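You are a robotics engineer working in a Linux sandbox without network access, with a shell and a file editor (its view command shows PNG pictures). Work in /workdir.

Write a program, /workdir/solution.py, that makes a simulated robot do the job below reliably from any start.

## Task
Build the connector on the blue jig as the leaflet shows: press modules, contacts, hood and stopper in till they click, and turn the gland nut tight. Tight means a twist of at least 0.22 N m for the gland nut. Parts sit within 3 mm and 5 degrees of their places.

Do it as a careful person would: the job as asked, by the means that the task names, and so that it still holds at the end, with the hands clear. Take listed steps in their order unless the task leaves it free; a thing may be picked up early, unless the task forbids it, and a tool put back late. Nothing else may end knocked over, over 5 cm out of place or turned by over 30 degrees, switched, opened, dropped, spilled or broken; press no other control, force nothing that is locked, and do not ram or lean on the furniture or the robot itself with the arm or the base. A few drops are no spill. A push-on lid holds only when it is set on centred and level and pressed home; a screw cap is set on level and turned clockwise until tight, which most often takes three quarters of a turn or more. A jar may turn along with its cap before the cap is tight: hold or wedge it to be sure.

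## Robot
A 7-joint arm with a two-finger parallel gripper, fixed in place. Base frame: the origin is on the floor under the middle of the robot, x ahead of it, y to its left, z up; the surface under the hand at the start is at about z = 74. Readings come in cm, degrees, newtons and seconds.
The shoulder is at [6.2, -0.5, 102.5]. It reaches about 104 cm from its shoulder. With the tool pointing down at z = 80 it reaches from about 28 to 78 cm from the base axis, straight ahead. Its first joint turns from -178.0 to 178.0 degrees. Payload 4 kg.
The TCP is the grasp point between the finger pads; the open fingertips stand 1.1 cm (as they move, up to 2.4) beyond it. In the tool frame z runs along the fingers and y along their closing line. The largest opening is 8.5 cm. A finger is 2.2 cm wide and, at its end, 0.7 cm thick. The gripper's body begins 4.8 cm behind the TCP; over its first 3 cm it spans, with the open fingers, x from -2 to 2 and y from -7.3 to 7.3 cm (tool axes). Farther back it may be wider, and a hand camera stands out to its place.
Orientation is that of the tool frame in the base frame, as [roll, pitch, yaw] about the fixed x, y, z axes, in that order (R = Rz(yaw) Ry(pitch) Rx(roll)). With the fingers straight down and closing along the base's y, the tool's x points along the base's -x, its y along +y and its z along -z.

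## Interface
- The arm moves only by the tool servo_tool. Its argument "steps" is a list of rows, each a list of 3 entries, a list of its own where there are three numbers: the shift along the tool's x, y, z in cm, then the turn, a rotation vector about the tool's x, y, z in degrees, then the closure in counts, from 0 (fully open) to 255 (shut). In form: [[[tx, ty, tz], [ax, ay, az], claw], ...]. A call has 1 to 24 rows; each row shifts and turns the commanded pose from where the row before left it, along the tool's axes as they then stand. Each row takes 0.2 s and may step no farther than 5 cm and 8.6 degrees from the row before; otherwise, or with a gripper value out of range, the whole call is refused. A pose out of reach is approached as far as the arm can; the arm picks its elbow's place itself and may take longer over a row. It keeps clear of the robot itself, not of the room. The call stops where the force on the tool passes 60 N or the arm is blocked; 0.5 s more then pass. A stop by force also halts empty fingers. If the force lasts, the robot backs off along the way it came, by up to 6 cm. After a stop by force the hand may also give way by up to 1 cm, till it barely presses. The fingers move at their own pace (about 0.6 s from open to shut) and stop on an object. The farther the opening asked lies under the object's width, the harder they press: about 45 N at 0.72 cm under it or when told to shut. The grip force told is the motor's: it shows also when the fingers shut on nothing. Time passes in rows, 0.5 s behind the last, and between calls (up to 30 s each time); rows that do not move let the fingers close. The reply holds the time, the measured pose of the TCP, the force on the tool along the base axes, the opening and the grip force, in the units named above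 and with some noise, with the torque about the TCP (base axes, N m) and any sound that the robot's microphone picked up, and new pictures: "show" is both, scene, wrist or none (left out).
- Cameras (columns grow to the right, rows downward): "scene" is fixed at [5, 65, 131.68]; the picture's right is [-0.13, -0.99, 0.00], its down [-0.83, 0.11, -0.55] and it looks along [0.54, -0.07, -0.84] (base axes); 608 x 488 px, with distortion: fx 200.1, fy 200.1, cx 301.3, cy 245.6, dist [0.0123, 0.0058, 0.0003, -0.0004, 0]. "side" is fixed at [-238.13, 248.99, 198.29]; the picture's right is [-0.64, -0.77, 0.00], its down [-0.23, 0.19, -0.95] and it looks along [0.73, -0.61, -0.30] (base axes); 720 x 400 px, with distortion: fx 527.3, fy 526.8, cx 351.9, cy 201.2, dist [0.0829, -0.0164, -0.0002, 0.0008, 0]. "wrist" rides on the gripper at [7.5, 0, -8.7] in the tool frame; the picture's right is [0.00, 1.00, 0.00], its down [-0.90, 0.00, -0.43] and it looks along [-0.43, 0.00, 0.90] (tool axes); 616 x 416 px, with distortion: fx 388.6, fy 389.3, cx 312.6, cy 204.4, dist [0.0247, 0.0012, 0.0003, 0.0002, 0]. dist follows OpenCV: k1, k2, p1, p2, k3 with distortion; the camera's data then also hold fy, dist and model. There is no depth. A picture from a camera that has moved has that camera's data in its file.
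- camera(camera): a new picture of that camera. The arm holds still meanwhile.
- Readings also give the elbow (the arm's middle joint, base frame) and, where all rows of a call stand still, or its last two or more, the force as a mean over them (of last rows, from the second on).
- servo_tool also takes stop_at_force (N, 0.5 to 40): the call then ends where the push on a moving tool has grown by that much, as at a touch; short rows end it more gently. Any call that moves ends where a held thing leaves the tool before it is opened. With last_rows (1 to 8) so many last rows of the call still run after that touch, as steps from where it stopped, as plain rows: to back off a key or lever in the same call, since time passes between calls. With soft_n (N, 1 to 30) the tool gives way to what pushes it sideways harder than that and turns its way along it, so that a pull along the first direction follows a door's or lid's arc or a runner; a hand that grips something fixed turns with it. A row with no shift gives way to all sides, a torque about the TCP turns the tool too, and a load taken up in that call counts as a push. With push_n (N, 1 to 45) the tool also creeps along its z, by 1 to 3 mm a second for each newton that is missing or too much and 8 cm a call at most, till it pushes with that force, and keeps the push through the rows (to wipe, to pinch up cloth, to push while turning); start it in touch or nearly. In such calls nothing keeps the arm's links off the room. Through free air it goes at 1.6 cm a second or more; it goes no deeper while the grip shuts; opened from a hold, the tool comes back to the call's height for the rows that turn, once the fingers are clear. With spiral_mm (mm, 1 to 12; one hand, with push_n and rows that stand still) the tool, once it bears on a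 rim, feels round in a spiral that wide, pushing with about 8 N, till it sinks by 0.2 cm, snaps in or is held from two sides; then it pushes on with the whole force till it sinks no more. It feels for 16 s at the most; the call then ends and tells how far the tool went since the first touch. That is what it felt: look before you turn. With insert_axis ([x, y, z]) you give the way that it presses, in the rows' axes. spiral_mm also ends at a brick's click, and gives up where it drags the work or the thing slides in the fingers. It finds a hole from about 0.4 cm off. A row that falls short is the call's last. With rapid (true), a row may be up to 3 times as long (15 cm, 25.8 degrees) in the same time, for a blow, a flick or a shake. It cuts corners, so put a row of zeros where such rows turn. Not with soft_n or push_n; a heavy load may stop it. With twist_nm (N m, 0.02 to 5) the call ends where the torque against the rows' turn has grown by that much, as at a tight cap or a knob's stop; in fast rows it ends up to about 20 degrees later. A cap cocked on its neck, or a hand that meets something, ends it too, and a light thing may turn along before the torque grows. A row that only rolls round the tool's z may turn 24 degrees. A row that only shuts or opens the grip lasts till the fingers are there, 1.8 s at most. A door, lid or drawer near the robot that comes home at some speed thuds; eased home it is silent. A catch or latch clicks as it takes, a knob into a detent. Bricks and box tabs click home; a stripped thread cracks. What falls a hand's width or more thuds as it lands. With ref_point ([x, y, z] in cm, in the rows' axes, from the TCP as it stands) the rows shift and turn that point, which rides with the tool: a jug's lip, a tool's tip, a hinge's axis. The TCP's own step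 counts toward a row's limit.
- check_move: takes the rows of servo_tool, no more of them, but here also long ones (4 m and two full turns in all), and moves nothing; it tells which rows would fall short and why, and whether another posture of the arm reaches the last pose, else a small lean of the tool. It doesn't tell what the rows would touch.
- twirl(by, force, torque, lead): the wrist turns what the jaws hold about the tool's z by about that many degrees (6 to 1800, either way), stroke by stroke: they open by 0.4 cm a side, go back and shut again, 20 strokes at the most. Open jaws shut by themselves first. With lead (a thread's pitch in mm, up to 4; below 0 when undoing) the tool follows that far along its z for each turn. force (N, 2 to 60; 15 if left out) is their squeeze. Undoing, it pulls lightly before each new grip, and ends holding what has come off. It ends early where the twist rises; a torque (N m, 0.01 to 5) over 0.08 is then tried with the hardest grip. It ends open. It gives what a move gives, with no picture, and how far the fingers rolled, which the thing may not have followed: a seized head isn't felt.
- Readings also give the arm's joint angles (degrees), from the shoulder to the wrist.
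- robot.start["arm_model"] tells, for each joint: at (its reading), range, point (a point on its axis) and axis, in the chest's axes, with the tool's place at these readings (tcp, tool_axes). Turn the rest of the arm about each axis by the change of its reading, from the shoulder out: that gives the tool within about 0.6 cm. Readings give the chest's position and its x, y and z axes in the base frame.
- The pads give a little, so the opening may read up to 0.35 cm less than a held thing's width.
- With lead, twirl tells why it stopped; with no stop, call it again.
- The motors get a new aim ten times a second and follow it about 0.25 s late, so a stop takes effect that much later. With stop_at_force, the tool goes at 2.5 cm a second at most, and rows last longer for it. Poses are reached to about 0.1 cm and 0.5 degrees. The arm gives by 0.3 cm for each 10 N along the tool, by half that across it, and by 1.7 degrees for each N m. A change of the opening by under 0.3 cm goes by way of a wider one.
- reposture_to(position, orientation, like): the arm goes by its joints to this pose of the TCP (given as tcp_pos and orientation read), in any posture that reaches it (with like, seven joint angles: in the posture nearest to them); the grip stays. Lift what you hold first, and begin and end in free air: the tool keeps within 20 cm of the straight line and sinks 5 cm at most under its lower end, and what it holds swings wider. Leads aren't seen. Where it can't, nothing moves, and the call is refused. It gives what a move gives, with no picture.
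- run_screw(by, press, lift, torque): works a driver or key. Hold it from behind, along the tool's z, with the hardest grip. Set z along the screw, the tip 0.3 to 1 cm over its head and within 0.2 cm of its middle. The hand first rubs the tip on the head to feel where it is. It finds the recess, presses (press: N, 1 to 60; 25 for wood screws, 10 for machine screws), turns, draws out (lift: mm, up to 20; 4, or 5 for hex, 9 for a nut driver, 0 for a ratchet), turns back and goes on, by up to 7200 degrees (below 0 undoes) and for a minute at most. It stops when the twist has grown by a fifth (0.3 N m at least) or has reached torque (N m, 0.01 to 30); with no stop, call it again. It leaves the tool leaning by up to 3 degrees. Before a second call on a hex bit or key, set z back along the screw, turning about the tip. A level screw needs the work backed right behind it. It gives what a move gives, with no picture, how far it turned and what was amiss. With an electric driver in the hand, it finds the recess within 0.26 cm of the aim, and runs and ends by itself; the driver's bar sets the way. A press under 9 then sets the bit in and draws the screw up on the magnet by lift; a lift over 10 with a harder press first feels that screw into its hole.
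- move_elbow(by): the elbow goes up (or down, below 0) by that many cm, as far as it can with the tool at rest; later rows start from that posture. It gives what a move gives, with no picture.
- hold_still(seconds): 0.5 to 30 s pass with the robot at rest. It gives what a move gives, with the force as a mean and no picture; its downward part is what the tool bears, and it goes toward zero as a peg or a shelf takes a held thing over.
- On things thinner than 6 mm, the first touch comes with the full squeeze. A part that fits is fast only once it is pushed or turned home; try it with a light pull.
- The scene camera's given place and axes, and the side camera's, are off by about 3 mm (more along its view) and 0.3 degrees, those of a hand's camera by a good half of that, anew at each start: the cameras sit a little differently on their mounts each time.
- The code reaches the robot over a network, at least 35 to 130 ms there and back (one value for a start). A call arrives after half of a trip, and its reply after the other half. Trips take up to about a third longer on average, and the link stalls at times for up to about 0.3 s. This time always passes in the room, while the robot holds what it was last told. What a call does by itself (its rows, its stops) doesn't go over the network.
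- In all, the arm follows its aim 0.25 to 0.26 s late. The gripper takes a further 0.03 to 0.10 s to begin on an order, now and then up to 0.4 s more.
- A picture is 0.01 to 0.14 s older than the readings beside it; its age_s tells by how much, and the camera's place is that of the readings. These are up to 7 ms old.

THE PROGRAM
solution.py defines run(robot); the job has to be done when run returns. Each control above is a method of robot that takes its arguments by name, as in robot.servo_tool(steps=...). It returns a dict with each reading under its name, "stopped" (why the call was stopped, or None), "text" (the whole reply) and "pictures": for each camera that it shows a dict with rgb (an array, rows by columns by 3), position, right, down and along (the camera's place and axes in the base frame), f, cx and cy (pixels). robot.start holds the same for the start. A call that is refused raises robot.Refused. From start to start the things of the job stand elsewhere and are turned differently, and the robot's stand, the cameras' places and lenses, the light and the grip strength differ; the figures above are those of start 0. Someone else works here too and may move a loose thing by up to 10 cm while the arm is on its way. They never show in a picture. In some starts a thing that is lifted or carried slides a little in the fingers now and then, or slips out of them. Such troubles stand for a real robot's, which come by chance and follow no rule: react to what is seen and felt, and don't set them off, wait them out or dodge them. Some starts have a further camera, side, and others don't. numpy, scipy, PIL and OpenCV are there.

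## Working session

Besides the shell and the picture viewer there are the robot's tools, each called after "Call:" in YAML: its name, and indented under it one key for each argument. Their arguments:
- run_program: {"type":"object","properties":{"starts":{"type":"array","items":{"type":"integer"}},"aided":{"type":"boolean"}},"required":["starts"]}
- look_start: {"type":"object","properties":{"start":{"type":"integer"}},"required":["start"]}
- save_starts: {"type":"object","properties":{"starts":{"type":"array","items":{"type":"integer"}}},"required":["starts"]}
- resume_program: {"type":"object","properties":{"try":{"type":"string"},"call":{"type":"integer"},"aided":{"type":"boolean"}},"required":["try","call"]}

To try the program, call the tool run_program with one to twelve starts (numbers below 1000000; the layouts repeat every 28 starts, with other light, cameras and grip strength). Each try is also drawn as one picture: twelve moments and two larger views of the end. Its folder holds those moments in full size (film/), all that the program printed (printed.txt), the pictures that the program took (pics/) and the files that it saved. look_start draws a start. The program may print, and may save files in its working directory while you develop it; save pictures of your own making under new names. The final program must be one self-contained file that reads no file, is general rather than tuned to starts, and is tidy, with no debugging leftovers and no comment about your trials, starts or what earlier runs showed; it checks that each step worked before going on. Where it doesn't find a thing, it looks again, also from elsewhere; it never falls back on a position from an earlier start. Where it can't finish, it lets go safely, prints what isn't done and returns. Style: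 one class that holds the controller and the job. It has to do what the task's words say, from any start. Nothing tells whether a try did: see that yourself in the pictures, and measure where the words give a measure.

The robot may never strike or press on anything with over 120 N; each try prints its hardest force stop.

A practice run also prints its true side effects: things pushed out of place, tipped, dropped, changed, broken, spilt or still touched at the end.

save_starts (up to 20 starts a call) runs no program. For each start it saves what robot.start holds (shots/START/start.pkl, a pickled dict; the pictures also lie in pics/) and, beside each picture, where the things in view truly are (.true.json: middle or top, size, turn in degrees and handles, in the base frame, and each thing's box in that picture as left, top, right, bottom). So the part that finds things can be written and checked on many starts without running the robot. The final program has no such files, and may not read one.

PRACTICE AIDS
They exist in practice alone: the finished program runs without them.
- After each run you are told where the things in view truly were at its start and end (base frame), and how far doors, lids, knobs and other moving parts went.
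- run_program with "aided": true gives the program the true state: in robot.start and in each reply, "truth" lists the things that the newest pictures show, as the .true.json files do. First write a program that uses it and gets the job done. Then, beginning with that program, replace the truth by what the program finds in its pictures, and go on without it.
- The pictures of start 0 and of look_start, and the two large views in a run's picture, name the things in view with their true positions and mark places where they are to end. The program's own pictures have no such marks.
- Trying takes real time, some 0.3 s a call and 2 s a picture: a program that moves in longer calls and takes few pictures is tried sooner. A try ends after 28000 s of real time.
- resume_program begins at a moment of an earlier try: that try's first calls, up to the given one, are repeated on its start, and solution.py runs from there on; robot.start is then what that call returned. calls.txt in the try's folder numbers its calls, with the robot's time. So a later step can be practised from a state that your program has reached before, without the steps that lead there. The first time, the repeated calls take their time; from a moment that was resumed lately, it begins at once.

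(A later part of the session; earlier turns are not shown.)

```bash
cd /workdir && ls && wc -l src/*.py && cat src/p0_head.py
```

```text
base.py
build.sh
dev.py
dev_a.py
dev_d.py
dev_h.py
dev_id.py
dev_n.py
dev_p.py
dev_probe.py
dev_survey.py
e1.py
e2.py
e3.py
e4.py
e5.py
e6.py
e7.py
ed.py
kin.py
last.py
lib.py
mont.py
off.py
pics
resume.txt
runs
shots
show.py
solution.py
src
src_028
start0
t1.py
t10.py
t11.py
t12.py
t13.py
t14.py
t15.py
t16.py
t17.py
t18.py
t19.py
t2.py
t20.py
t21.py
t22.py
t23.py
t24.py
t25.py
t26.py
t27.py
t3.py
t4.py
t5.py
t6.py
t7.py
t8.py
t9.py
tmp
tr.sh
vis0.py
x0.py
  310 src/p0_head.py
  365 src/p1_see.py
  252 src/p2_move.py
  629 src/p3_job.py
 1556 total
"""Builds the modular connector on its jig, as the leaflet shows.

All seeing is done with the wrist camera: parts are found by colour and outline and then fitted to the
edges in the pictures. Lengths are in cm, angles in degrees, poses are 4 x 4 matrices in the base frame.
"""
from collections import namedtuple
from itertools import permutations, product
from types import SimpleNamespace

import cv2
import numpy as np
from scipy.spatial.transform import Rotation

# A prism is an upright rounded rectangle: middle x, y, half sizes a, b, corner radius, foot and top.
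Prism = namedtuple("Prism", "x y a b r z0 z1")
# An outline is what a prism draws in a picture. side: 1 for a body, -1 for an opening in one.
# dark: 1 where the prism is darker than what is round it, -1 where lighter. bevel: radius of its edges.
Outline = namedtuple("Outline", "prism side dark bevel", defaults=(1, 0, 0.0))
# A kind of thing: colour, solids, outlines, spots that show the colour, heights over the table at which
# it may stand, the turn after which it looks the same (0: round), and the grid on which it is sought.
Kind = namedtuple("Kind", "colour solids outlines spots levels period step")
# A way to hold a part: its width there, the lowest the fingertips may be on it, the tool's turns about it,
# and the most that the tool may lean.
Hold = namedtuple("Hold", "width low yaws lean", defaults=(180,))
# How a part goes in: its holds (the best first) when it stands and when it lies on a side; how far over its
# seat it may first touch, and from how far over it it stands by itself; whether it clicks; its turns on the seat.
Fitting = namedtuple("Fitting", "holds side_holds mouth stands clicks yaws")


def box(a, b, z0, z1, x=0.0, y=0.0, r=0.0):
    return Prism(x, y, a, b, r, z0, z1)


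def disc(r, z0, z1, x=0.0, y=0.0):
    return Prism(x, y, r, r, r, z0, z1)


def grid(xs, ys, z):
    return np.array([(x, y, z) for x in xs for y in ys], float)


def ring(r, z):
    turns = np.arange(8) * np.pi / 4
    return np.c_[r * np.cos(turns), r * np.sin(turns), np.full(8, z)]


def module(colour):
    holes = [Outline(disc(0.32, 4.55, 4.55, y=y), dark=1) for y in (-HOLE_Y, HOLE_Y)]
    return Kind(colour, [box(1.42, 1.82, 0, 4.6)], [Outline(box(1.42, 1.82, 0, 4.6), bevel=0.04)] + holes,
                grid((-1, 1), (-1.4, -0.5, 0.5, 1.4), 4.6), (BLOCK_TOP, 0), 180, 0.2)


BLOCK_TOP, RAIL_TOP, JIG_TOP = 2.7, 2.2, 1.4
PIN_X, CELL_PITCH, HOLE_Y, CONTACT_PITCH = 8.1, 3.09, 0.9, 5.2
COLOURS = ("orange", "white", "blue", "green")
KINDS = {
    "jig": Kind("blue",
                [box(10, 4.5, 0, 1.4), box(6, 0.47, 1.4, 1.7, y=-3.87),
                 disc(0.4, 1.4, 2.8, -PIN_X), disc(0.4, 1.4, 2.8, PIN_X)],
                [Outline(box(10, 4.5, 0, 1.4), bevel=0.1), Outline(box(6, 0.47, 1.4, 1.7, y=-3.87), dark=-1)],
                np.r_[grid((-9, -5, -2, 2, 5, 9), (3.7,), 1.4), grid((-9, -7.5, 7.5, 9), (-3.7, -2.2, 2.2), 1.4)],
                (0,), 360, 0.4),
    "housing": Kind("grey",
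                    [box(6.9, 2.7, 0, 2.4, r=0.6), box(6.48, 2.18, 2.4, 3.8), box(9.3, 1.3, 0, 0.5)],
                    [Outline(box(6.19, 1.86, 3.75, 3.75), dark=1),
                     Outline(box(6.9, 2.7, 0, 2.4, r=0.6), bevel=0.1), Outline(box(9.3, 1.3, 0, 0.5))]
                    + [Outline(disc(0.44, 0.5, 0.5, x)) for x in (-PIN_X, PIN_X)],
                    grid((-6, -3, 0, 3, 6), (-2, 2), 3.8), (RAIL_TOP, 0, 0.7, JIG_TOP), 180, 0.3),
    "gasket": Kind("black",
                   [box(7, 0.28, 0, 0.7, y=y) for y in (-2.52, 2.52)]
                   + [box(0.25, 2.8, 0, 0.7, x) for x in (-6.77, 6.77)],
                   [Outline(box(7.03, 2.81, 0, 0.7, r=0.7), dark=1, bevel=0.15),
                    Outline(box(6.53, 2.25, 0, 0.7, r=0.2), side=-1, dark=-1, bevel=0.15)],
                   np.r_[grid((-6, -3, 0, 3, 6), (-2.53, 2.53), 0.6), grid((-6.78, 6.78), (-1, 1), 0.6)],
                   (RAIL_TOP, 0), 180, 0.25),
    "hood": Kind("grey", [box(6.9, 2.65, 0, 6.3, r=0.6), disc(1.25, 6.3, 8.05)],
                 [Outline(box(6.9, 2.65, 0, 6.3, r=0.6), bevel=0.3), Outline(disc(0.89, 8.0, 8.0), dark=1),
                  Outline(disc(1.25, 6.3, 8.05))],
                 grid((-6, -4.5, -3, 3, 4.5, 6), (-2, 0, 2), 6.3), (RAIL_TOP, 0, 0.7), 180, 0.35),
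    "contact": Kind("gold", [disc(0.5, 2.2, 4.4), disc(0.27, 0, 2.2)],
                    [Outline(disc(0.5, 2.2, 4.4), bevel=0.08), Outline(disc(0.335, 4.4, 4.4), dark=1),
                     Outline(disc(0.27, 0, 2.2))],
                    np.r_[ring(0.43, 4.38), ring(0.5, 3.8), ring(0.5, 3.0)], (BLOCK_TOP - 2.2,), 0, 0.12),
    "grommet": Kind("black", [disc(0.85, 0, 2.7)], [Outline(disc(0.85, 0, 2.7), dark=1, bevel=0.08)],
                    ring(0.6, 2.7), (BLOCK_TOP, 0), 0, 0.15),
    "nut": Kind("grey", [disc(1.65, 0, 2.6)],
                [Outline(disc(1.62, 0, 2.6), bevel=0.1), Outline(disc(0.5, 2.52, 2.52), dark=1)],
                ring(1.1, 2.6), (BLOCK_TOP, 0), 0, 0.15),
    "stopper": Kind("red", [disc(0.88, 1.55, 2.6), disc(0.39, 0, 1.55)],
                    [Outline(disc(0.88, 1.55, 2.6), bevel=0.1), Outline(disc(0.39, 0, 1.55))],
                    ring(0.3, 2.6), (0, BLOCK_TOP - 1.55, BLOCK_TOP), 0, 0.15),
    "block": Kind("wood", [box(10.5, 10.5, 0, BLOCK_TOP)], [Outline(box(10.5, 10.5, 0, BLOCK_TOP), bevel=0.1)],
                  grid((-9.5, -5, 0, 5, 9.5), (-9.5, -5, 0, 5, 9.5), BLOCK_TOP), (0,), 90, 0.5),
    "rest": Kind("wood", [box(10.5, 11.8, 0, 1)] + [box(0.6, 11.8, 1, RAIL_TOP, x) for x in (-4, 4)],
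                 [Outline(box(10.5, 11.8, 0, 1), bevel=0.05)],
                 grid((-9.8, -5, 0, 5, 9.8), (-11, -4.3, 4.3, 11), 1), (0,), 180, 0.5),
    **{colour: module(colour) for colour in COLOURS},
}
# The leaflet's own frame lies in its sheet, with the origin in the middle of the bottom edge.
SHEET_WIDTH, SHEET_HEIGHT, SHEET_SLOPE = 42.0, 29.7, 59.4
KINDS["leaflet"] = Kind("paper", [box(SHEET_WIDTH / 2, 1.9, -min(1.73 * y + 1.5, 23 - 0.58 * y), 0, y=y)
                                  for y in np.linspace(1.9, SHEET_HEIGHT - 1.9, 8)],
                        [Outline(box(SHEET_WIDTH / 2, SHEET_HEIGHT / 2, 0, 0, y=SHEET_HEIGHT / 2), dark=-1)],
                        grid(np.linspace(-19.5, 19.5, 8), (0.4, 5, 11, 17, 23, 28.5), 0), (1.0,), 360, 0.8)

MODULE_SPOTS = ((13.5, 23.7), (14.5, 23.3), (15.5, 22.9), (16.5, 22.5))  # in the leaflet's fourth picture

ENDS, SIDES, ROUND = (0, 180), (90, 270), range(0, 360, 15)
LEANS, ROLLS, MOST_SLANT = (0, 8, -8, 16, -16, 24, -24, 31, -31, 38), (0, 10, -10, 18, -18), 56
FITTINGS = {
    "housing": Fitting([Hold(5.4, 0.6, ENDS), Hold(0.15, 1.1, SIDES, 8), Hold(4.36, 2.55, ENDS)],
                       [Hold(0.15, 2.45, SIDES, 50)], 1.4, 0.3, False, (0,)),
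    "gasket": Fitting([Hold(5.62, -0.7, ENDS), Hold(5.62, 0.2, ENDS)], [], 1.4, 0.8, False, ENDS),
    "contact": Fitting([Hold(1.0, 2.45, ROUND), Hold(1.0, 3.2, ROUND)], [Hold(1.0, 1.85, ROUND)],
                       2.2, 1.0, True, SIDES),
    "hood": Fitting([Hold(5.3, 3.0, ENDS), Hold(5.3, 4.2, ENDS), Hold(2.5, 6.5, ROUND)], [Hold(2.5, 6.5, ROUND)],
                    2.1, 0.3, True, ENDS),
    "grommet": Fitting([Hold(1.7, 0.9, ROUND), Hold(1.7, 1.8, ROUND)], [Hold(1.7, 0.8, ROUND)],
                       1.6, 0.95, False, ROUND),
    "nut": Fitting([Hold(3.45, 0.4, ROUND)], [Hold(3.45, 0.3, ROUND)], 1.6, 0.25, False, ROUND),
    "stopper": Fitting([Hold(1.8, 1.1, ROUND), Hold(1.8, 1.7, ROUND)], [Hold(1.8, 0.85, ROUND)],
                       1.55, 0.8, True, ROUND),
    **{colour: Fitting([Hold(3.64, 2.2, ENDS), Hold(2.84, 2.8, SIDES), Hold(3.64, 3.4, ENDS)],
                       [Hold(3.64, 2.4, ENDS), Hold(2.84, 2.6, SIDES)], 3.2, 2.1, True, ENDS) for colour in COLOURS},
}
LIFT = 3.5
NUT_TRAVEL, NUT_TWIST = 0.6, 0.3  # down its thread, and in N m

# Colours as ranges of hue, saturation, and brightness next to the table's.
SHADES = {
    "yellow": ((40, 75), (0.22, 0.6), (0, 9)), "table": ((41, 60), (0.28, 0.55), (0, 9)),
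    "wood": ((18, 40), (0.28, 0.6), (0.25, 9)), "orange": ((10, 32), (0.58, 1), (0.4, 9)),
    "gold": ((24, 45), (0.54, 1), (0.2, 9)),
    "red": ((-20, 12), (0.5, 1), (0.3, 9)), "green": ((105, 170), (0.3, 1), (0.2, 9)),
    "blue": ((205, 250), (0.33, 1), (0.2, 9)), "grey": ((-999, 999), (0, 0.3), (0.38, 9)),
    "white": ((-999, 999), (0, 0.2), (0.7, 9)), "paper": ((-999, 999), (0, 0.2), (0.6, 9)),
    "black": ((-999, 999), (0, 0.45), (0, 0.45)),
}
ALIKE = {"grey": ("grey", "white"), "white": ("grey", "white")}
TABLE_TINT = np.array([1.0, 0.926, 0.61])


def shift(x=0.0, y=0.0, z=0.0):
    pose = np.eye(4)
    pose[:3, 3] = x, y, z
    return pose


def turn(x=0.0, y=0.0, z=0.0):
    """The pose that turns by a rotation vector."""
    pose = np.eye(4)
    pose[:3, :3] = cv2.Rodrigues(np.radians([x, y, z]))[0]
    return pose


def turn_of(pose):
    return Rotation.from_matrix(pose[:3, :3]).as_rotvec(degrees=True)


def nudge(six):
    return shift(*six[:3]) @ turn(*six[3:])


def carry(pose, points):
    return points @ pose[:3, :3].T + pose[:3, 3]


def heading(vector):
    return np.degrees(np.arctan2(vector[1], vector[0]))


def wrap(angle, period=360):
    return (angle + period / 2) % period - period / 2


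def unit(vectors):
    return vectors / np.maximum(np.linalg.norm(vectors, axis=-1, keepdims=True), 1e-9)


def apart(a, b):
    return np.linalg.norm(a[:3, 3] - b[:3, 3])


def distance(prism, points):
    """Signed distance of points, given in the prism's frame, from its surface."""
    u = np.abs(points[..., 0] - prism.x) - prism.a + prism.r
    v = np.abs(points[..., 1] - prism.y) - prism.b + prism.r
    flat = np.hypot(np.maximum(u, 0), np.maximum(v, 0)) + np.minimum(np.maximum(u, v), 0) - prism.r
    high = np.maximum(prism.z0 - points[..., 2], points[..., 2] - prism.z1)
    return np.hypot(np.maximum(flat, 0), np.maximum(high, 0)) + np.minimum(np.maximum(flat, high), 0)


def corners(prism):
    return np.array(list(product((prism.x - prism.a, prism.x + prism.a), (prism.y - prism.b, prism.y + prism.b),
                                 (prism.z0, prism.z1))))


def border(prism, gap):
    """Points round a prism, about gap apart and at height 0, with their outward normals."""
    a, b, r = prism.a - prism.r, prism.b - prism.r, prism.r
    if a + b < 1e-6:
        turns = np.linspace(0, 2 * np.pi, int(np.clip(9 * r / gap, 12, 28)), endpoint=False)
        normals = np.c_[np.cos(turns), np.sin(turns), 0 * turns]
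        return r * normals + (prism.x, prism.y, 0), normals
    points, normals = [], []
    for sign in (-1, 1):
        for half, across, (i, j) in ((a, prism.b, (0, 1)), (b, prism.a, (1, 0))):
            count = int(np.clip(2 * half / gap, 3, 22))
            side, normal = np.zeros((2, count, 3))
            side[:, i] = ((np.arange(count) + 0.5) * 2 / count - 1) * half
            side[:, j], normal[:, j] = sign * across, sign
            points.append(side)
            normals.append(normal)
    return np.concatenate(points) + (prism.x, prism.y, 0), np.concatenate(normals)


def top(kind):
    return max(prism.z1 for prism in kind.solids)


def is_big(kind):
    return kind.spots.max() > 5


def is_upright(pose):
    return pose[2, 2] > 0.87


def flanks(kind):
    """Points on the sides of a kind."""
    return np.concatenate([border(prism, 1.5)[0] + (0, 0, prism.z0 + part * (prism.z1 - prism.z0))
                           for prism in kind.solids for part in (0.2, 0.8)])


def skin(kind):
    """Points along the upper and lower edges of a kind."""
    return np.concatenate([border(prism, 1.0)[0] + (0, 0, z) for prism in kind.solids for z in (prism.z0, prism.z1)])


def toppled(kind):
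    """The poses in which a kind may lie on a side, each with the kind of boxes it then looks like from above."""
    for spin in (0, 90)[:1 + (kind.period > 0 and not is_big(kind))]:
        pose = turn(x=90) @ turn(z=spin) @ shift(z=-top(kind) / 2)
        pose[2, 3] = -carry(pose, skin(kind))[:, 2].min()
        boxes = []
        for prism in kind.solids:
            points = carry(pose, corners(prism))
            middle, half = points.mean(0), np.ptp(points, axis=0) / 2
            boxes.append(box(*half[:2], 0, middle[2] + half[2] - 0.7 * prism.r, *middle[:2]))
        spots = [grid(np.linspace(-0.5, 0.5, 3) * p.a + p.x, np.linspace(-0.6, 0.6, 3) * p.b + p.y, p.z1) for p in boxes]
        yield pose, kind._replace(outlines=[Outline(p) for p in boxes], spots=np.concatenate(spots), period=360)


def joined(kind, part, seat):
    """A kind with a part added at a seat."""
    def moved(prism):
        return prism._replace(x=prism.x + seat[0], y=prism.y + seat[1], z0=prism.z0 + seat[2], z1=prism.z1 + seat[2])
    return kind._replace(solids=kind.solids + [moved(prism) for prism in part.solids],
                         outlines=kind.outlines + [o._replace(prism=moved(o.prism)) for o in part.outlines])


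def sort_of(name):
    return name.split()[0]


def fingertip(opening):
    """How far the fingertips stand beyond the TCP."""
    return np.sqrt(5.715 ** 2 - (opening / 2 - 0.6) ** 2) - 3.32


inverse = np.linalg.inv
UP = np.array([0, 0, 1.0])
DOWN = np.diag([1.0, -1, -1, 1])
CAMERA = shift(7.5, 0, -8.7) @ turn(y=-25.46) @ turn(z=90)
MAST_AZIMUTH = 84.0  # farther left, a raised arm meets the robot's own mast


class Trouble(Exception):
    """A step did not work out."""


class Defeat(Exception):
    """A step did not work out, try as the robot might."""


class ConnectorBuilder:
    """The controller and the job."""

    def __init__(self, robot):
        self.robot = robot
        self.arm = robot.start["arm_model"]
        self.chest = shift(*robot.start["chest position"])
        self.chest[:3, :3] = np.array(robot.start["chest axes"]).T
        self.shoulder = carry(self.chest, np.array(self.arm["point"][0]))
        self.mount = CAMERA
        self.balance = np.ones(3)
        self.table_z = 74.0
        self.table = None
        self.room = []
        self.things = {}
        self.kinds = dict(KINDS)
        self.fitted = []  # the parts that are home, with their seats
        self.astray = set()  # parts that may have fallen
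        self.misses = []  # holds that did not work
        self.turns = 0  # how often the housing was turned round
        self.held = None
        self.claw = 0
        self.clicked = False
        self.take(robot.start)
```

```bash
cd /workdir && cat src/p1_see.py
```

```text
    # ---------------------------------------------------------------- pictures

    def snap(self):
        """A picture from the wrist, with what is needed to measure in it."""
        picture = self.robot.camera(camera="wrist")["pictures"]["wrist"]
        return self.view_of(picture)

    def view_of(self, picture):
        view = SimpleNamespace(picture=picture, tool=self.tool, opening=self.reading["grip_width"], shades={},
                               image=cv2.GaussianBlur(picture["rgb"].astype(np.float32), (0, 0), 0.6))
        view.past_fingers = self.free_mask(view, [(view.tool, self.fingers(view.opening, 0.12))])
        view.free = view.past_fingers
        if self.held:
            view.free = view.free & self.free_mask(view, [(view.tool @ self.held.grip, self.held.kind.solids)])
        on_table = self.shade(view, "yellow", 1.0)
        grey = view.image[..., 0]
        view.level = np.median(grey[on_table]) if on_table.mean() > 0.03 else np.percentile(grey[view.free], 75)
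        view.shades = {}
        return view

    @staticmethod
    def fingers(opening, pad=0.0):
        """The fingers and their links as prisms in the tool frame."""
        tip, half = fingertip(opening), opening / 2
        parts = ((1.1, 0, 0.75, 0, 3.8), (0.9, 0.5, 1.35, 0.6, 3.8), (1.4, 0.2, 2.1, 3.2, 4.6),
                 (1.95, 0.1, 3.2, 4.0, 7.5))
        return [box(a + pad, (outer - inner) / 2 + pad, tip - high - pad, tip - low + pad,
                    y=sign * (half + (outer + inner) / 2))
                for sign in (-1, 1) for a, inner, outer, low, high in parts]

    def eye(self, view):
        return view.tool @ self.mount

    def project(self, view, points, eye=None):
        picture = view.picture
        local = carry(inverse(self.eye(view) if eye is None else eye), points)
        depth = np.maximum(local[..., 2], 0.5)
        x, y = np.clip(local[..., 0] / depth, -3, 3), np.clip(local[..., 1] / depth, -3, 3)
        k1, k2, p1, p2 = picture.get("dist", np.zeros(4))[:4]
        r2 = x * x + y * y
        scale = 1 + (k1 + k2 * np.minimum(r2, 1.5)) * np.minimum(r2, 1.5)
        u = x * scale + 2 * p1 * x * y + p2 * (r2 + 2 * x * x)
        v = y * scale + p1 * (r2 + 2 * y * y) + 2 * p2 * x * y
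        return np.stack([picture["f"] * u + picture["cx"], picture.get("fy", picture["f"]) * v + picture["cy"]], -1)

    def free_mask(self, view, bodies):
        """The pixels that these bodies, given as (pose, prisms), leave free."""
        mask = np.ones(view.picture["rgb"].shape[:2], np.uint8)
        for pose, prisms in bodies:
            for prism in prisms:
                rim = border(prism, 0.3)[0] if prism.a == prism.r else corners(prism) * (1, 1, 0)
                pixels = self.project(view, carry(pose, np.r_[rim + (0, 0, prism.z0), rim + (0, 0, prism.z1)]))
                cv2.fillConvexPoly(mask, cv2.convexHull(np.round(pixels).astype(np.int32)), 0)
        return cv2.erode(mask, np.ones((5, 5)), borderValue=0) > 0

    def shade(self, view, colour, level=None):
        """The pixels of a colour."""
        if colour not in view.shades:
            smooth = cv2.GaussianBlur(view.image, (0, 0), 0.6)
            hue, saturation, value = cv2.split(cv2.cvtColor((smooth * self.balance).astype(np.float32),
                                                            cv2.COLOR_RGB2HSV))
            channels = (np.where(hue > 320, hue - 360, hue), saturation, value / (level or view.level))
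            ranges = SHADES[colour][:2] if level else SHADES[colour]
            inside = [(channel >= low) & (channel <= high) for channel, (low, high) in zip(channels, ranges)]
            view.shades[colour] = np.all(inside, axis=0) & view.past_fingers
        return view.shades[colour]

    @staticmethod
    def lookup(image, pixels):
        """The nearest pixels' values; zero outside the picture's margin for masks."""
        columns = np.clip(np.rint(pixels[..., 0]).astype(int), 0, image.shape[1] - 1)
        rows = np.clip(np.rint(pixels[..., 1]).astype(int), 0, image.shape[0] - 1)
        return image[rows, columns]

    # ---------------------------------------------------------------- fitting

    def bodies(self, without=()):
        return [(thing.pose, thing.kind.solids) for name, thing in self.things.items() if name not in without]

    @staticmethod
    def gap(bodies, points, reach=6.0):
        """The distance of each point from the nearest body, up to reach."""
        least = np.full(points.shape[:-1], reach)
        flat = points.reshape(-1, 3)
        for pose, prisms in bodies:
            local = carry(inverse(pose), flat)
            low, high = local.min(0) - reach, local.max(0) + reach
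            for p in prisms:
                if (p.x + p.a > low[0] and p.x - p.a < high[0] and p.y + p.b > low[1] and p.y - p.b < high[1]
                        and p.z1 > low[2] and p.z0 < high[2]):
                    least = np.minimum(least, distance(p, local).reshape(least.shape))
        return least

    def in_sight(self, view, points, bodies, mask):
        rays = unit(self.eye(view)[:3, 3] - points)
        steps = np.r_[0.12, np.arange(0.3, 4, 0.3), np.arange(4, 10, 0.6), 11, 13, 16, 20]
        steps = steps[steps < np.linalg.norm(self.eye(view)[:3, 3] - points, axis=1).min()]
        hidden = self.gap(bodies, points[:, None] + steps[:, None] * rays[:, None], 0.1).min(1) < -0.04
        return ~hidden & self.lookup(mask, self.project(view, points))

    def contour(self, view, kind, pose):
        """What of a thing's outlines faces the camera: points, tangents, outward normals, dark side."""
        eye = carry(inverse(pose), self.eye(view)[:3, 3])
        rows = []
        for prism, side, dark, bevel in kind.outlines:
            rim, normals = border(prism, 0.5)
            normals = normals * side
            near = np.sum((eye - rim) * normals, 1) > 0
            for end, z, rounding in ((1, prism.z1, bevel), (-1, prism.z0, 0)):
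                points = rim - rounding * normals + (z - rounding) * UP
                tangents = np.cross(UP, normals)
                outward = unit(np.cross(tangents, eye - points))
                outward *= np.sign(np.sum(outward * (normals + end * UP), 1))[:, None]
                edge = np.c_[points + rounding * outward, tangents, outward, np.full(len(rim), dark * side)]
                rows.append(edge[near != (end * (eye[2] - z) > 0)])
            toward = (eye - (prism.x, prism.y, 0)) * (1, 1, 0)
            if side > 0 and prism.z1 - prism.z0 > 1 and near.any():
                for sign in (-1, 1):
                    edge = np.zeros(3)
                    for _ in range(3):
                        normal = sign * unit(np.cross(UP, toward - edge))
                        edge = np.sign(normal) * (prism.a - prism.r, prism.b - prism.r, 0) + prism.r * normal
                    for z in np.arange(prism.z0 + 0.3, prism.z1 - 0.2 - bevel, 0.4):
                        rows.append(np.r_[edge + (prism.x, prism.y, z), UP, normal, dark][None])
        rows = np.concatenate(rows)
        return carry(pose, rows[:, :3]), rows[:, 3:6] @ pose[:3, :3].T, rows[:, 6:9] @ pose[:3, :3].T, rows[:, 9]

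    def edges(self, view, parts, others, span, mask):
        """Seeks the edges of parts, given as (kind, pose), within span pixels of where they are expected."""
        points, tangents, outward, dark = map(np.concatenate, zip(*(self.contour(view, *part) for part in parts)))
        bodies = others + [(pose, kind.solids) for kind, pose in parts]
        seen = (self.in_sight(view, points + 0.06 * outward, bodies, mask)
                & self.in_sight(view, points - 0.1 * outward, others, mask))
        share = seen.mean()
        if not seen.any():
            return None
        points, tangents, outward, dark = points[seen], tangents[seen], outward[seen], dark[seen]
        pixels = self.project(view, points)
        along = unit(self.project(view, points + 0.01 * tangents) - pixels)
        across = along[:, ::-1] * (1, -1)
        across *= np.sign(np.sum(across * (self.project(view, points + 0.01 * outward) - pixels), 1))[:, None]
        offsets = np.arange(-span - 1, span + 1.01, 0.25)
        profile = 0
        for slide in (-1, 0, 1):
            at = ((pixels + slide * along)[:, None] + offsets[:, None] * across[:, None]).astype(np.float32)
            profile = profile + cv2.remap(view.image, at[..., 0], at[..., 1], cv2.INTER_LINEAR,
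                                          borderMode=cv2.BORDER_REPLICATE) / 3
        change = (profile[:, 6:] - profile[:, :-6]) * 180 / view.level
        offsets = offsets[3:-3]
        strength = np.where(dark[:, None] == 0, np.linalg.norm(change, axis=2), dark[:, None] * change.sum(2) / 1.73)
        left, middle, right = strength[:, :-2], strength[:, 1:-1], strength[:, 2:]
        peaks = np.where((middle >= left) & (middle >= right) & (middle > 5), middle, 0)
        best = np.argmax(np.sqrt(peaks) * np.exp(-0.5 * (offsets[1:-1] / span) ** 2), 1)
        pick = np.arange(len(best)), best
        bend = np.minimum(left[pick] - 2 * middle[pick] + right[pick], -1e-6)
        offset = offsets[1:-1][best] + 0.25 * np.clip((left[pick] - right[pick]) / (2 * bend), -1, 1)
        return SimpleNamespace(view=view, points=points, across=across, found=pixels + offset[:, None] * across,
                               weight=np.minimum(peaks[pick] / 20, 1), offset=offset, share=share)

    def fit(self, views, parts, spread, others, spans=(8, 5, 3, 2), tolerance=0.08, in_hand=False, mount_spread=None,
            frame=None):
        """Moves parts, given as (kind, pose), as one body onto the edges in the views.

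        spread: how far the body may be off in each of the six directions of frame (by default the first
        part's pose). With mount_spread, the camera's place on the hand is corrected too.
        Returns the motion, the share of the visible outline that matches, and the share that is visible.
        """
        frame = parts[0][1] if frame is None else frame
        spread = np.r_[spread, np.zeros(6) if mount_spread is None else mount_spread]
        free = np.nonzero(spread)[0]
        state, mount = np.zeros(12), self.mount
        slack = {id(view): max(1.0, tolerance * self.scale(view, frame)) for view in views}

        def motion(values):
            return frame @ nudge(values[:6]) @ inverse(frame)

        def misses(values, back):
            return np.concatenate([np.sum(e.across * (self.project(
                e.view, carry(motion(values) @ back, e.points), e.view.tool @ mount @ nudge(values[6:])) - e.found), 1)
                for e in found])

        for span in (*spans, None):
            moved = [(kind, motion(state) @ pose) for kind, pose in parts]
            found = [self.edges(view, moved, others, span or round(slack[id(view)]) + 1.5,
                                view.past_fingers if in_hand else view.free) for view in views]
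            found = [e for e in found if e]
            if not found:
                return SimpleNamespace(motion=np.eye(4), match=0.0, share=0.0, change=state[:6])
            weight = np.concatenate([e.weight for e in found])
            back = inverse(motion(state))
            for _ in range(4 if span and len(free) else 0):
                miss = misses(state, back)
                slopes = np.stack([misses(state + 0.01 * np.eye(12)[i], back) - miss for i in free], 1) * 100
                trust = weight / (1 + (miss / max(0.5, span / 4)) ** 2)
                prior = 1 / spread[free] ** 2
                state[free] -= np.linalg.solve(slopes.T @ (trust[:, None] * slopes) + np.diag(prior),
                                               slopes.T @ (trust * miss) + prior * state[free])
            self.mount = mount @ nudge(state[6:])
        close = np.concatenate([np.abs(e.offset) < slack[id(e.view)] for e in found])
        return SimpleNamespace(motion=motion(state), match=np.mean(close * np.minimum(2 * weight, 1)),
                               share=max(e.share for e in found), change=state[:6])

    def scale(self, view, pose):
        """Pixels per cm at a pose."""
        return view.picture["f"] / apart(self.eye(view), pose)

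    def colour_share(self, views, kind, pose, others):
        """The share of a thing's visible spots that have its colour."""
        spots = carry(pose, kind.spots if is_upright(pose) or kind.colour == "paper" else flanks(kind))
        hits = [self.lookup(self.shade(view, kind.colour), self.project(view, spots))
                [self.in_sight(view, spots, others + [(pose, kind.solids)], view.free)] for view in views]
        hits = np.concatenate(hits)
        return hits.mean() if len(hits) else 0.0

    # ---------------------------------------------------------------- finding

    def flattened(self, views, masks, kind, points):
        """Maps over a level grid of points: in how many views each is in sight, has the kind's colour,
        and lies on an edge, the last for four directions."""
        maps = np.zeros((6, *points.shape[:2]), np.float32)
        for view, mask in zip(views, masks):
            pixels = self.project(view, points).astype(np.float32)
            seen = cv2.remap(np.uint8(mask), pixels, None, cv2.INTER_NEAREST)
            if seen.any():
                flat = cv2.remap(view.image, pixels, None, cv2.INTER_LINEAR) / np.float32(0.25 * view.level)
                maps[0] += seen
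                maps[1] += seen * cv2.remap(np.uint8(self.shade(view, kind.colour)), pixels, None, cv2.INTER_NEAREST)
                for k, way in enumerate(np.array([(1, 0), (1, 1), (0, 1), (-1, 1)])):
                    change = np.roll(flat, way, (0, 1)) - np.roll(flat, -way, (0, 1))
                    maps[2 + k] += seen * np.minimum(np.sqrt(np.einsum("ijk,ijk->ij", change, change)), 1)
        return maps

    def guesses(self, views, masks, kind, turns, low, high, count):
        """The best few poses for a kind, by its colour and top outlines, between two corners on the table."""
        rims = [(*border(o.prism, 1.5), o.prism.z1) for o in kind.outlines[:5]
                if o.prism.z1 >= kind.spots[0, 2] - 1.5]
        rim = np.concatenate([points + (0, 0, z) for points, _, z in rims])
        normals = np.concatenate([normals for _, normals, _ in rims])
        margin = int(np.linalg.norm(np.r_[rim, kind.spots][:, :2], axis=1).max() / kind.step) + 2
        rows, columns = np.maximum((high - low)[:2] // kind.step, 1).astype(int)
        cells = np.mgrid[-margin:rows + margin, -margin:columns + margin, 0:1][..., 0].transpose(1, 2, 0)
        layers = {}

        def share(points, channels):
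            hits, tries = np.zeros((2, rows, columns), np.float32)
            for (i, j), z, channel in zip(np.rint(points[:, :2] / kind.step).astype(int) + margin,
                                          points[:, 2].round(1), channels):
                if z not in layers:
                    sheet = carry(self.table, low + cells * kind.step + z * UP)
                    layers[z] = self.flattened(views, masks, kind, sheet)
                tries += layers[z][0, i:i + rows, j:j + columns]
                hits += layers[z][channel, i:i + rows, j:j + columns]
            return hits / np.maximum(tries + 0.15 * len(points), 0.8 * len(points))

        score, which = np.zeros((rows, columns), np.float32), np.zeros((rows, columns), int)
        for index, pose in enumerate(turns):
            ways = np.rint(heading(pose[:3, :3] @ normals.T) / 45).astype(int) % 4
            new = share(carry(pose, kind.spots), [1] * len(kind.spots)) * share(carry(pose, rim), 2 + ways)
            which[new > score] = index
            score = np.maximum(score, new)
        best = []
        while len(best) < count and score.max() > 0.08:
            i, j = np.unravel_index(score.argmax(), score.shape)
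            best.append((score[i, j], self.table @ shift(*low + np.array([i, j, 0]) * kind.step) @ turns[which[i, j]]))
            score[max(i - 5, 0):i + 6, max(j - 5, 0):j + 6] = 0
        return best

    def floor(self, name, points, reach=0.0):
        """The height over the table of the highest stand within reach of each point."""
        heights = np.zeros(points.shape[:-1])
        for stand in {"block", "rest", "jig"} & set(self.things) - {name}:
            local = carry(inverse(self.things[stand].pose), points) * (1, 1, 0) + UP
            for prism in self.things[stand].kind.solids:
                heights = np.maximum(heights, prism.z1 * (distance(prism._replace(z0=0, z1=2), local) < reach))
        return heights

    def candidates(self, views, name, low, high, fallen):
        """Rough poses for a thing between two corners on the table, the likeliest first."""
        kind = self.kinds[sort_of(name)]
        parts = [(other, thing.pose) for other, thing in self.things.items() if other != name]
        parts += [(other, self.things["jig"].pose @ shift(*seat)) for other, seat in self.fitted if name != "jig"]
        rivals = [(pose, KINDS[sort_of(other)].solids) for other, pose in parts
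                  if other == "leaflet" or kind.colour == "wood" or (other != "jig" or not fallen)
                  and KINDS[sort_of(other)].colour in ALIKE.get(kind.colour, (kind.colour,))]
        masks = [view.free & self.free_mask(view, rivals) for view in views]
        lies = [(np.eye(4), kind, kind.levels)]
        if fallen:
            area = carry(self.table, grid(*(np.arange(a, b, 1.0) for a, b in zip(low, high)), 0))
            levels, counts = np.unique(self.floor(name, area), return_counts=True)
            levels = {0, *levels[counts > 14]}
            lies = [(np.eye(4), kind, levels | set(kind.levels)), *((*lie, levels) for lie in toppled(kind))]
        found = []
        for lie, look, levels in lies:
            step = np.degrees(1.5 * kind.step / np.linalg.norm(look.spots[:, :2], axis=1).max())
            turns = [turn(z=yaw) for yaw in np.arange(0, look.period or 1, step)]
            if name == "leaflet":
                turns = [turn(z=yaw) @ turn(x=SHEET_SLOPE) for yaw in range(-120, -59, 2)]
            for level in levels:
                for rough, pose in self.guesses(views, masks, look, turns, np.r_[low, level], np.r_[high, level], 3):
                    floor = self.floor(name, pose[:3, 3], 3.5 * is_big(kind))
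                    stands = abs(floor - level) < 0.8 or (sort_of(name), floor) == ("contact", BLOCK_TOP)
                    found.append((rough * (1.0 if stands else 0.7), pose @ lie))
        return sorted(found, key=lambda guess: -guess[0])

    def find(self, views, name, around=None, radius=120.0, fallen=False):
        """Seeks a thing in views, all over the table or round a point, and notes it down if it is there."""
        kind, others = self.kinds[sort_of(name)], self.bodies([name])
        middle = np.zeros(2) if around is None else carry(inverse(self.table), around)[:2]
        guesses = self.candidates(views, name, np.maximum(middle - radius, -self.table_size / 2),
                                  np.minimum(middle + radius, self.table_size / 2), fallen)
        best = None
        for rough, pose in guesses[:8 if fallen else 4]:
            if best and rough < 0.6 * guesses[0][0] and best.score > 0.5 + 0.2 * fallen:
                break
            near = self.showing(views, kind, pose)
            pose, match = (self.refine_fallen if fallen else self.refine)(near, name, pose, others)
            score = match * self.colour_share(near, kind, pose, others) if near else 0
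            merit = score if fallen else score ** 2 * rough
            if score > 0.4 and (not best or merit > best.merit):
                best = SimpleNamespace(kind=kind, pose=pose, score=score, merit=merit)
        if best:
            along = self.things[name].pose[:3, 0] if name in self.things else -self.table[:3, 1]
            if kind.period == 180 and best.pose[:3, 0] @ along < 0:
                best.pose = best.pose @ turn(z=180)
            self.things[name] = best
        return bool(best)

    def showing(self, views, kind, pose):
        """The views that take in a good part of a thing."""
        spots = carry(pose, kind.spots)
        return [view for view in views if self.lookup(view.free, self.project(view, spots)).mean() > 0.3]

    def refine(self, views, name, pose, others):
        """Fits a thing that stands level; housing and hood may also lean on something."""
        kind = self.kinds[sort_of(name)]
        spread = (1, 1, 0, 0, 0, 10 if kind.period or not is_upright(pose) else 0)
        spans, tolerance = ((8, 5, 3, 2), 0.1) if kind.step < 0.5 else ((13, 8, 5, 4), 0.5 * kind.step)
        result = self.fit(views, [(kind, pose)], spread, others, spans, tolerance, frame=shift(*pose[:3, 3]))
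        if name in ("housing", "hood") and len(views) > 1:
            leaning = self.fit(views, [(kind, pose)], (1, 1, 1, 8, 8, 10), others, (13, 10, 8, 6, 4, 3, 2), tolerance)
            if leaning.match > result.match + 0.04 and np.linalg.norm(leaning.change[3:5]) > 1.5:
                result = leaning
        return result.motion @ pose, result.match

    def refine_fallen(self, views, name, pose, others):
        """Fits a part that may lie flat or lean on something, either end up. It has to rest on something."""
        kind = self.kinds[sort_of(name)]
        frame = pose @ shift(z=top(kind) / 2)
        across = np.cross(UP, pose[:3, 2]) + 0.01 * pose[:3, 0]
        fits = [self.refine(views, name, pose, others)]
        for tilt in (0, 25, -25, 180)[:4 * (len(views) > 1)]:
            start = shift(*frame[:3, 3]) @ turn(*tilt * unit(across)) @ shift(*-frame[:3, 3]) @ pose
            start[2, 3] += carry(pose, skin(kind))[:, 2].min() - carry(start, skin(kind))[:, 2].min()
            if start[2, 2] > -0.9:
                result = self.fit(views, [(kind, start)], (1, 1, 1, 15, 15, 15), others, (13, 10, 8, 5, 3, 2), 0.1,
                                  frame=frame)
                fits.append((result.motion @ start, result.match - 0.04))
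        points = np.r_[skin(kind), flanks(kind)]

        def likelihood(fitted):
            gaps = self.gap(self.room + others, carry(fitted, points))
            in_a_hole = fitted[2, 2] > 0.99 and gaps[points[:, 2] > 0.7 * top(kind)].min() > 0
            return 1.0 if abs(gaps.min()) < 0.4 or (gaps.min() < 0 and in_a_hole) else 0.55

        return max(((fitted, match * likelihood(fitted)) for fitted, match in fits), key=lambda fit: fit[1])
```

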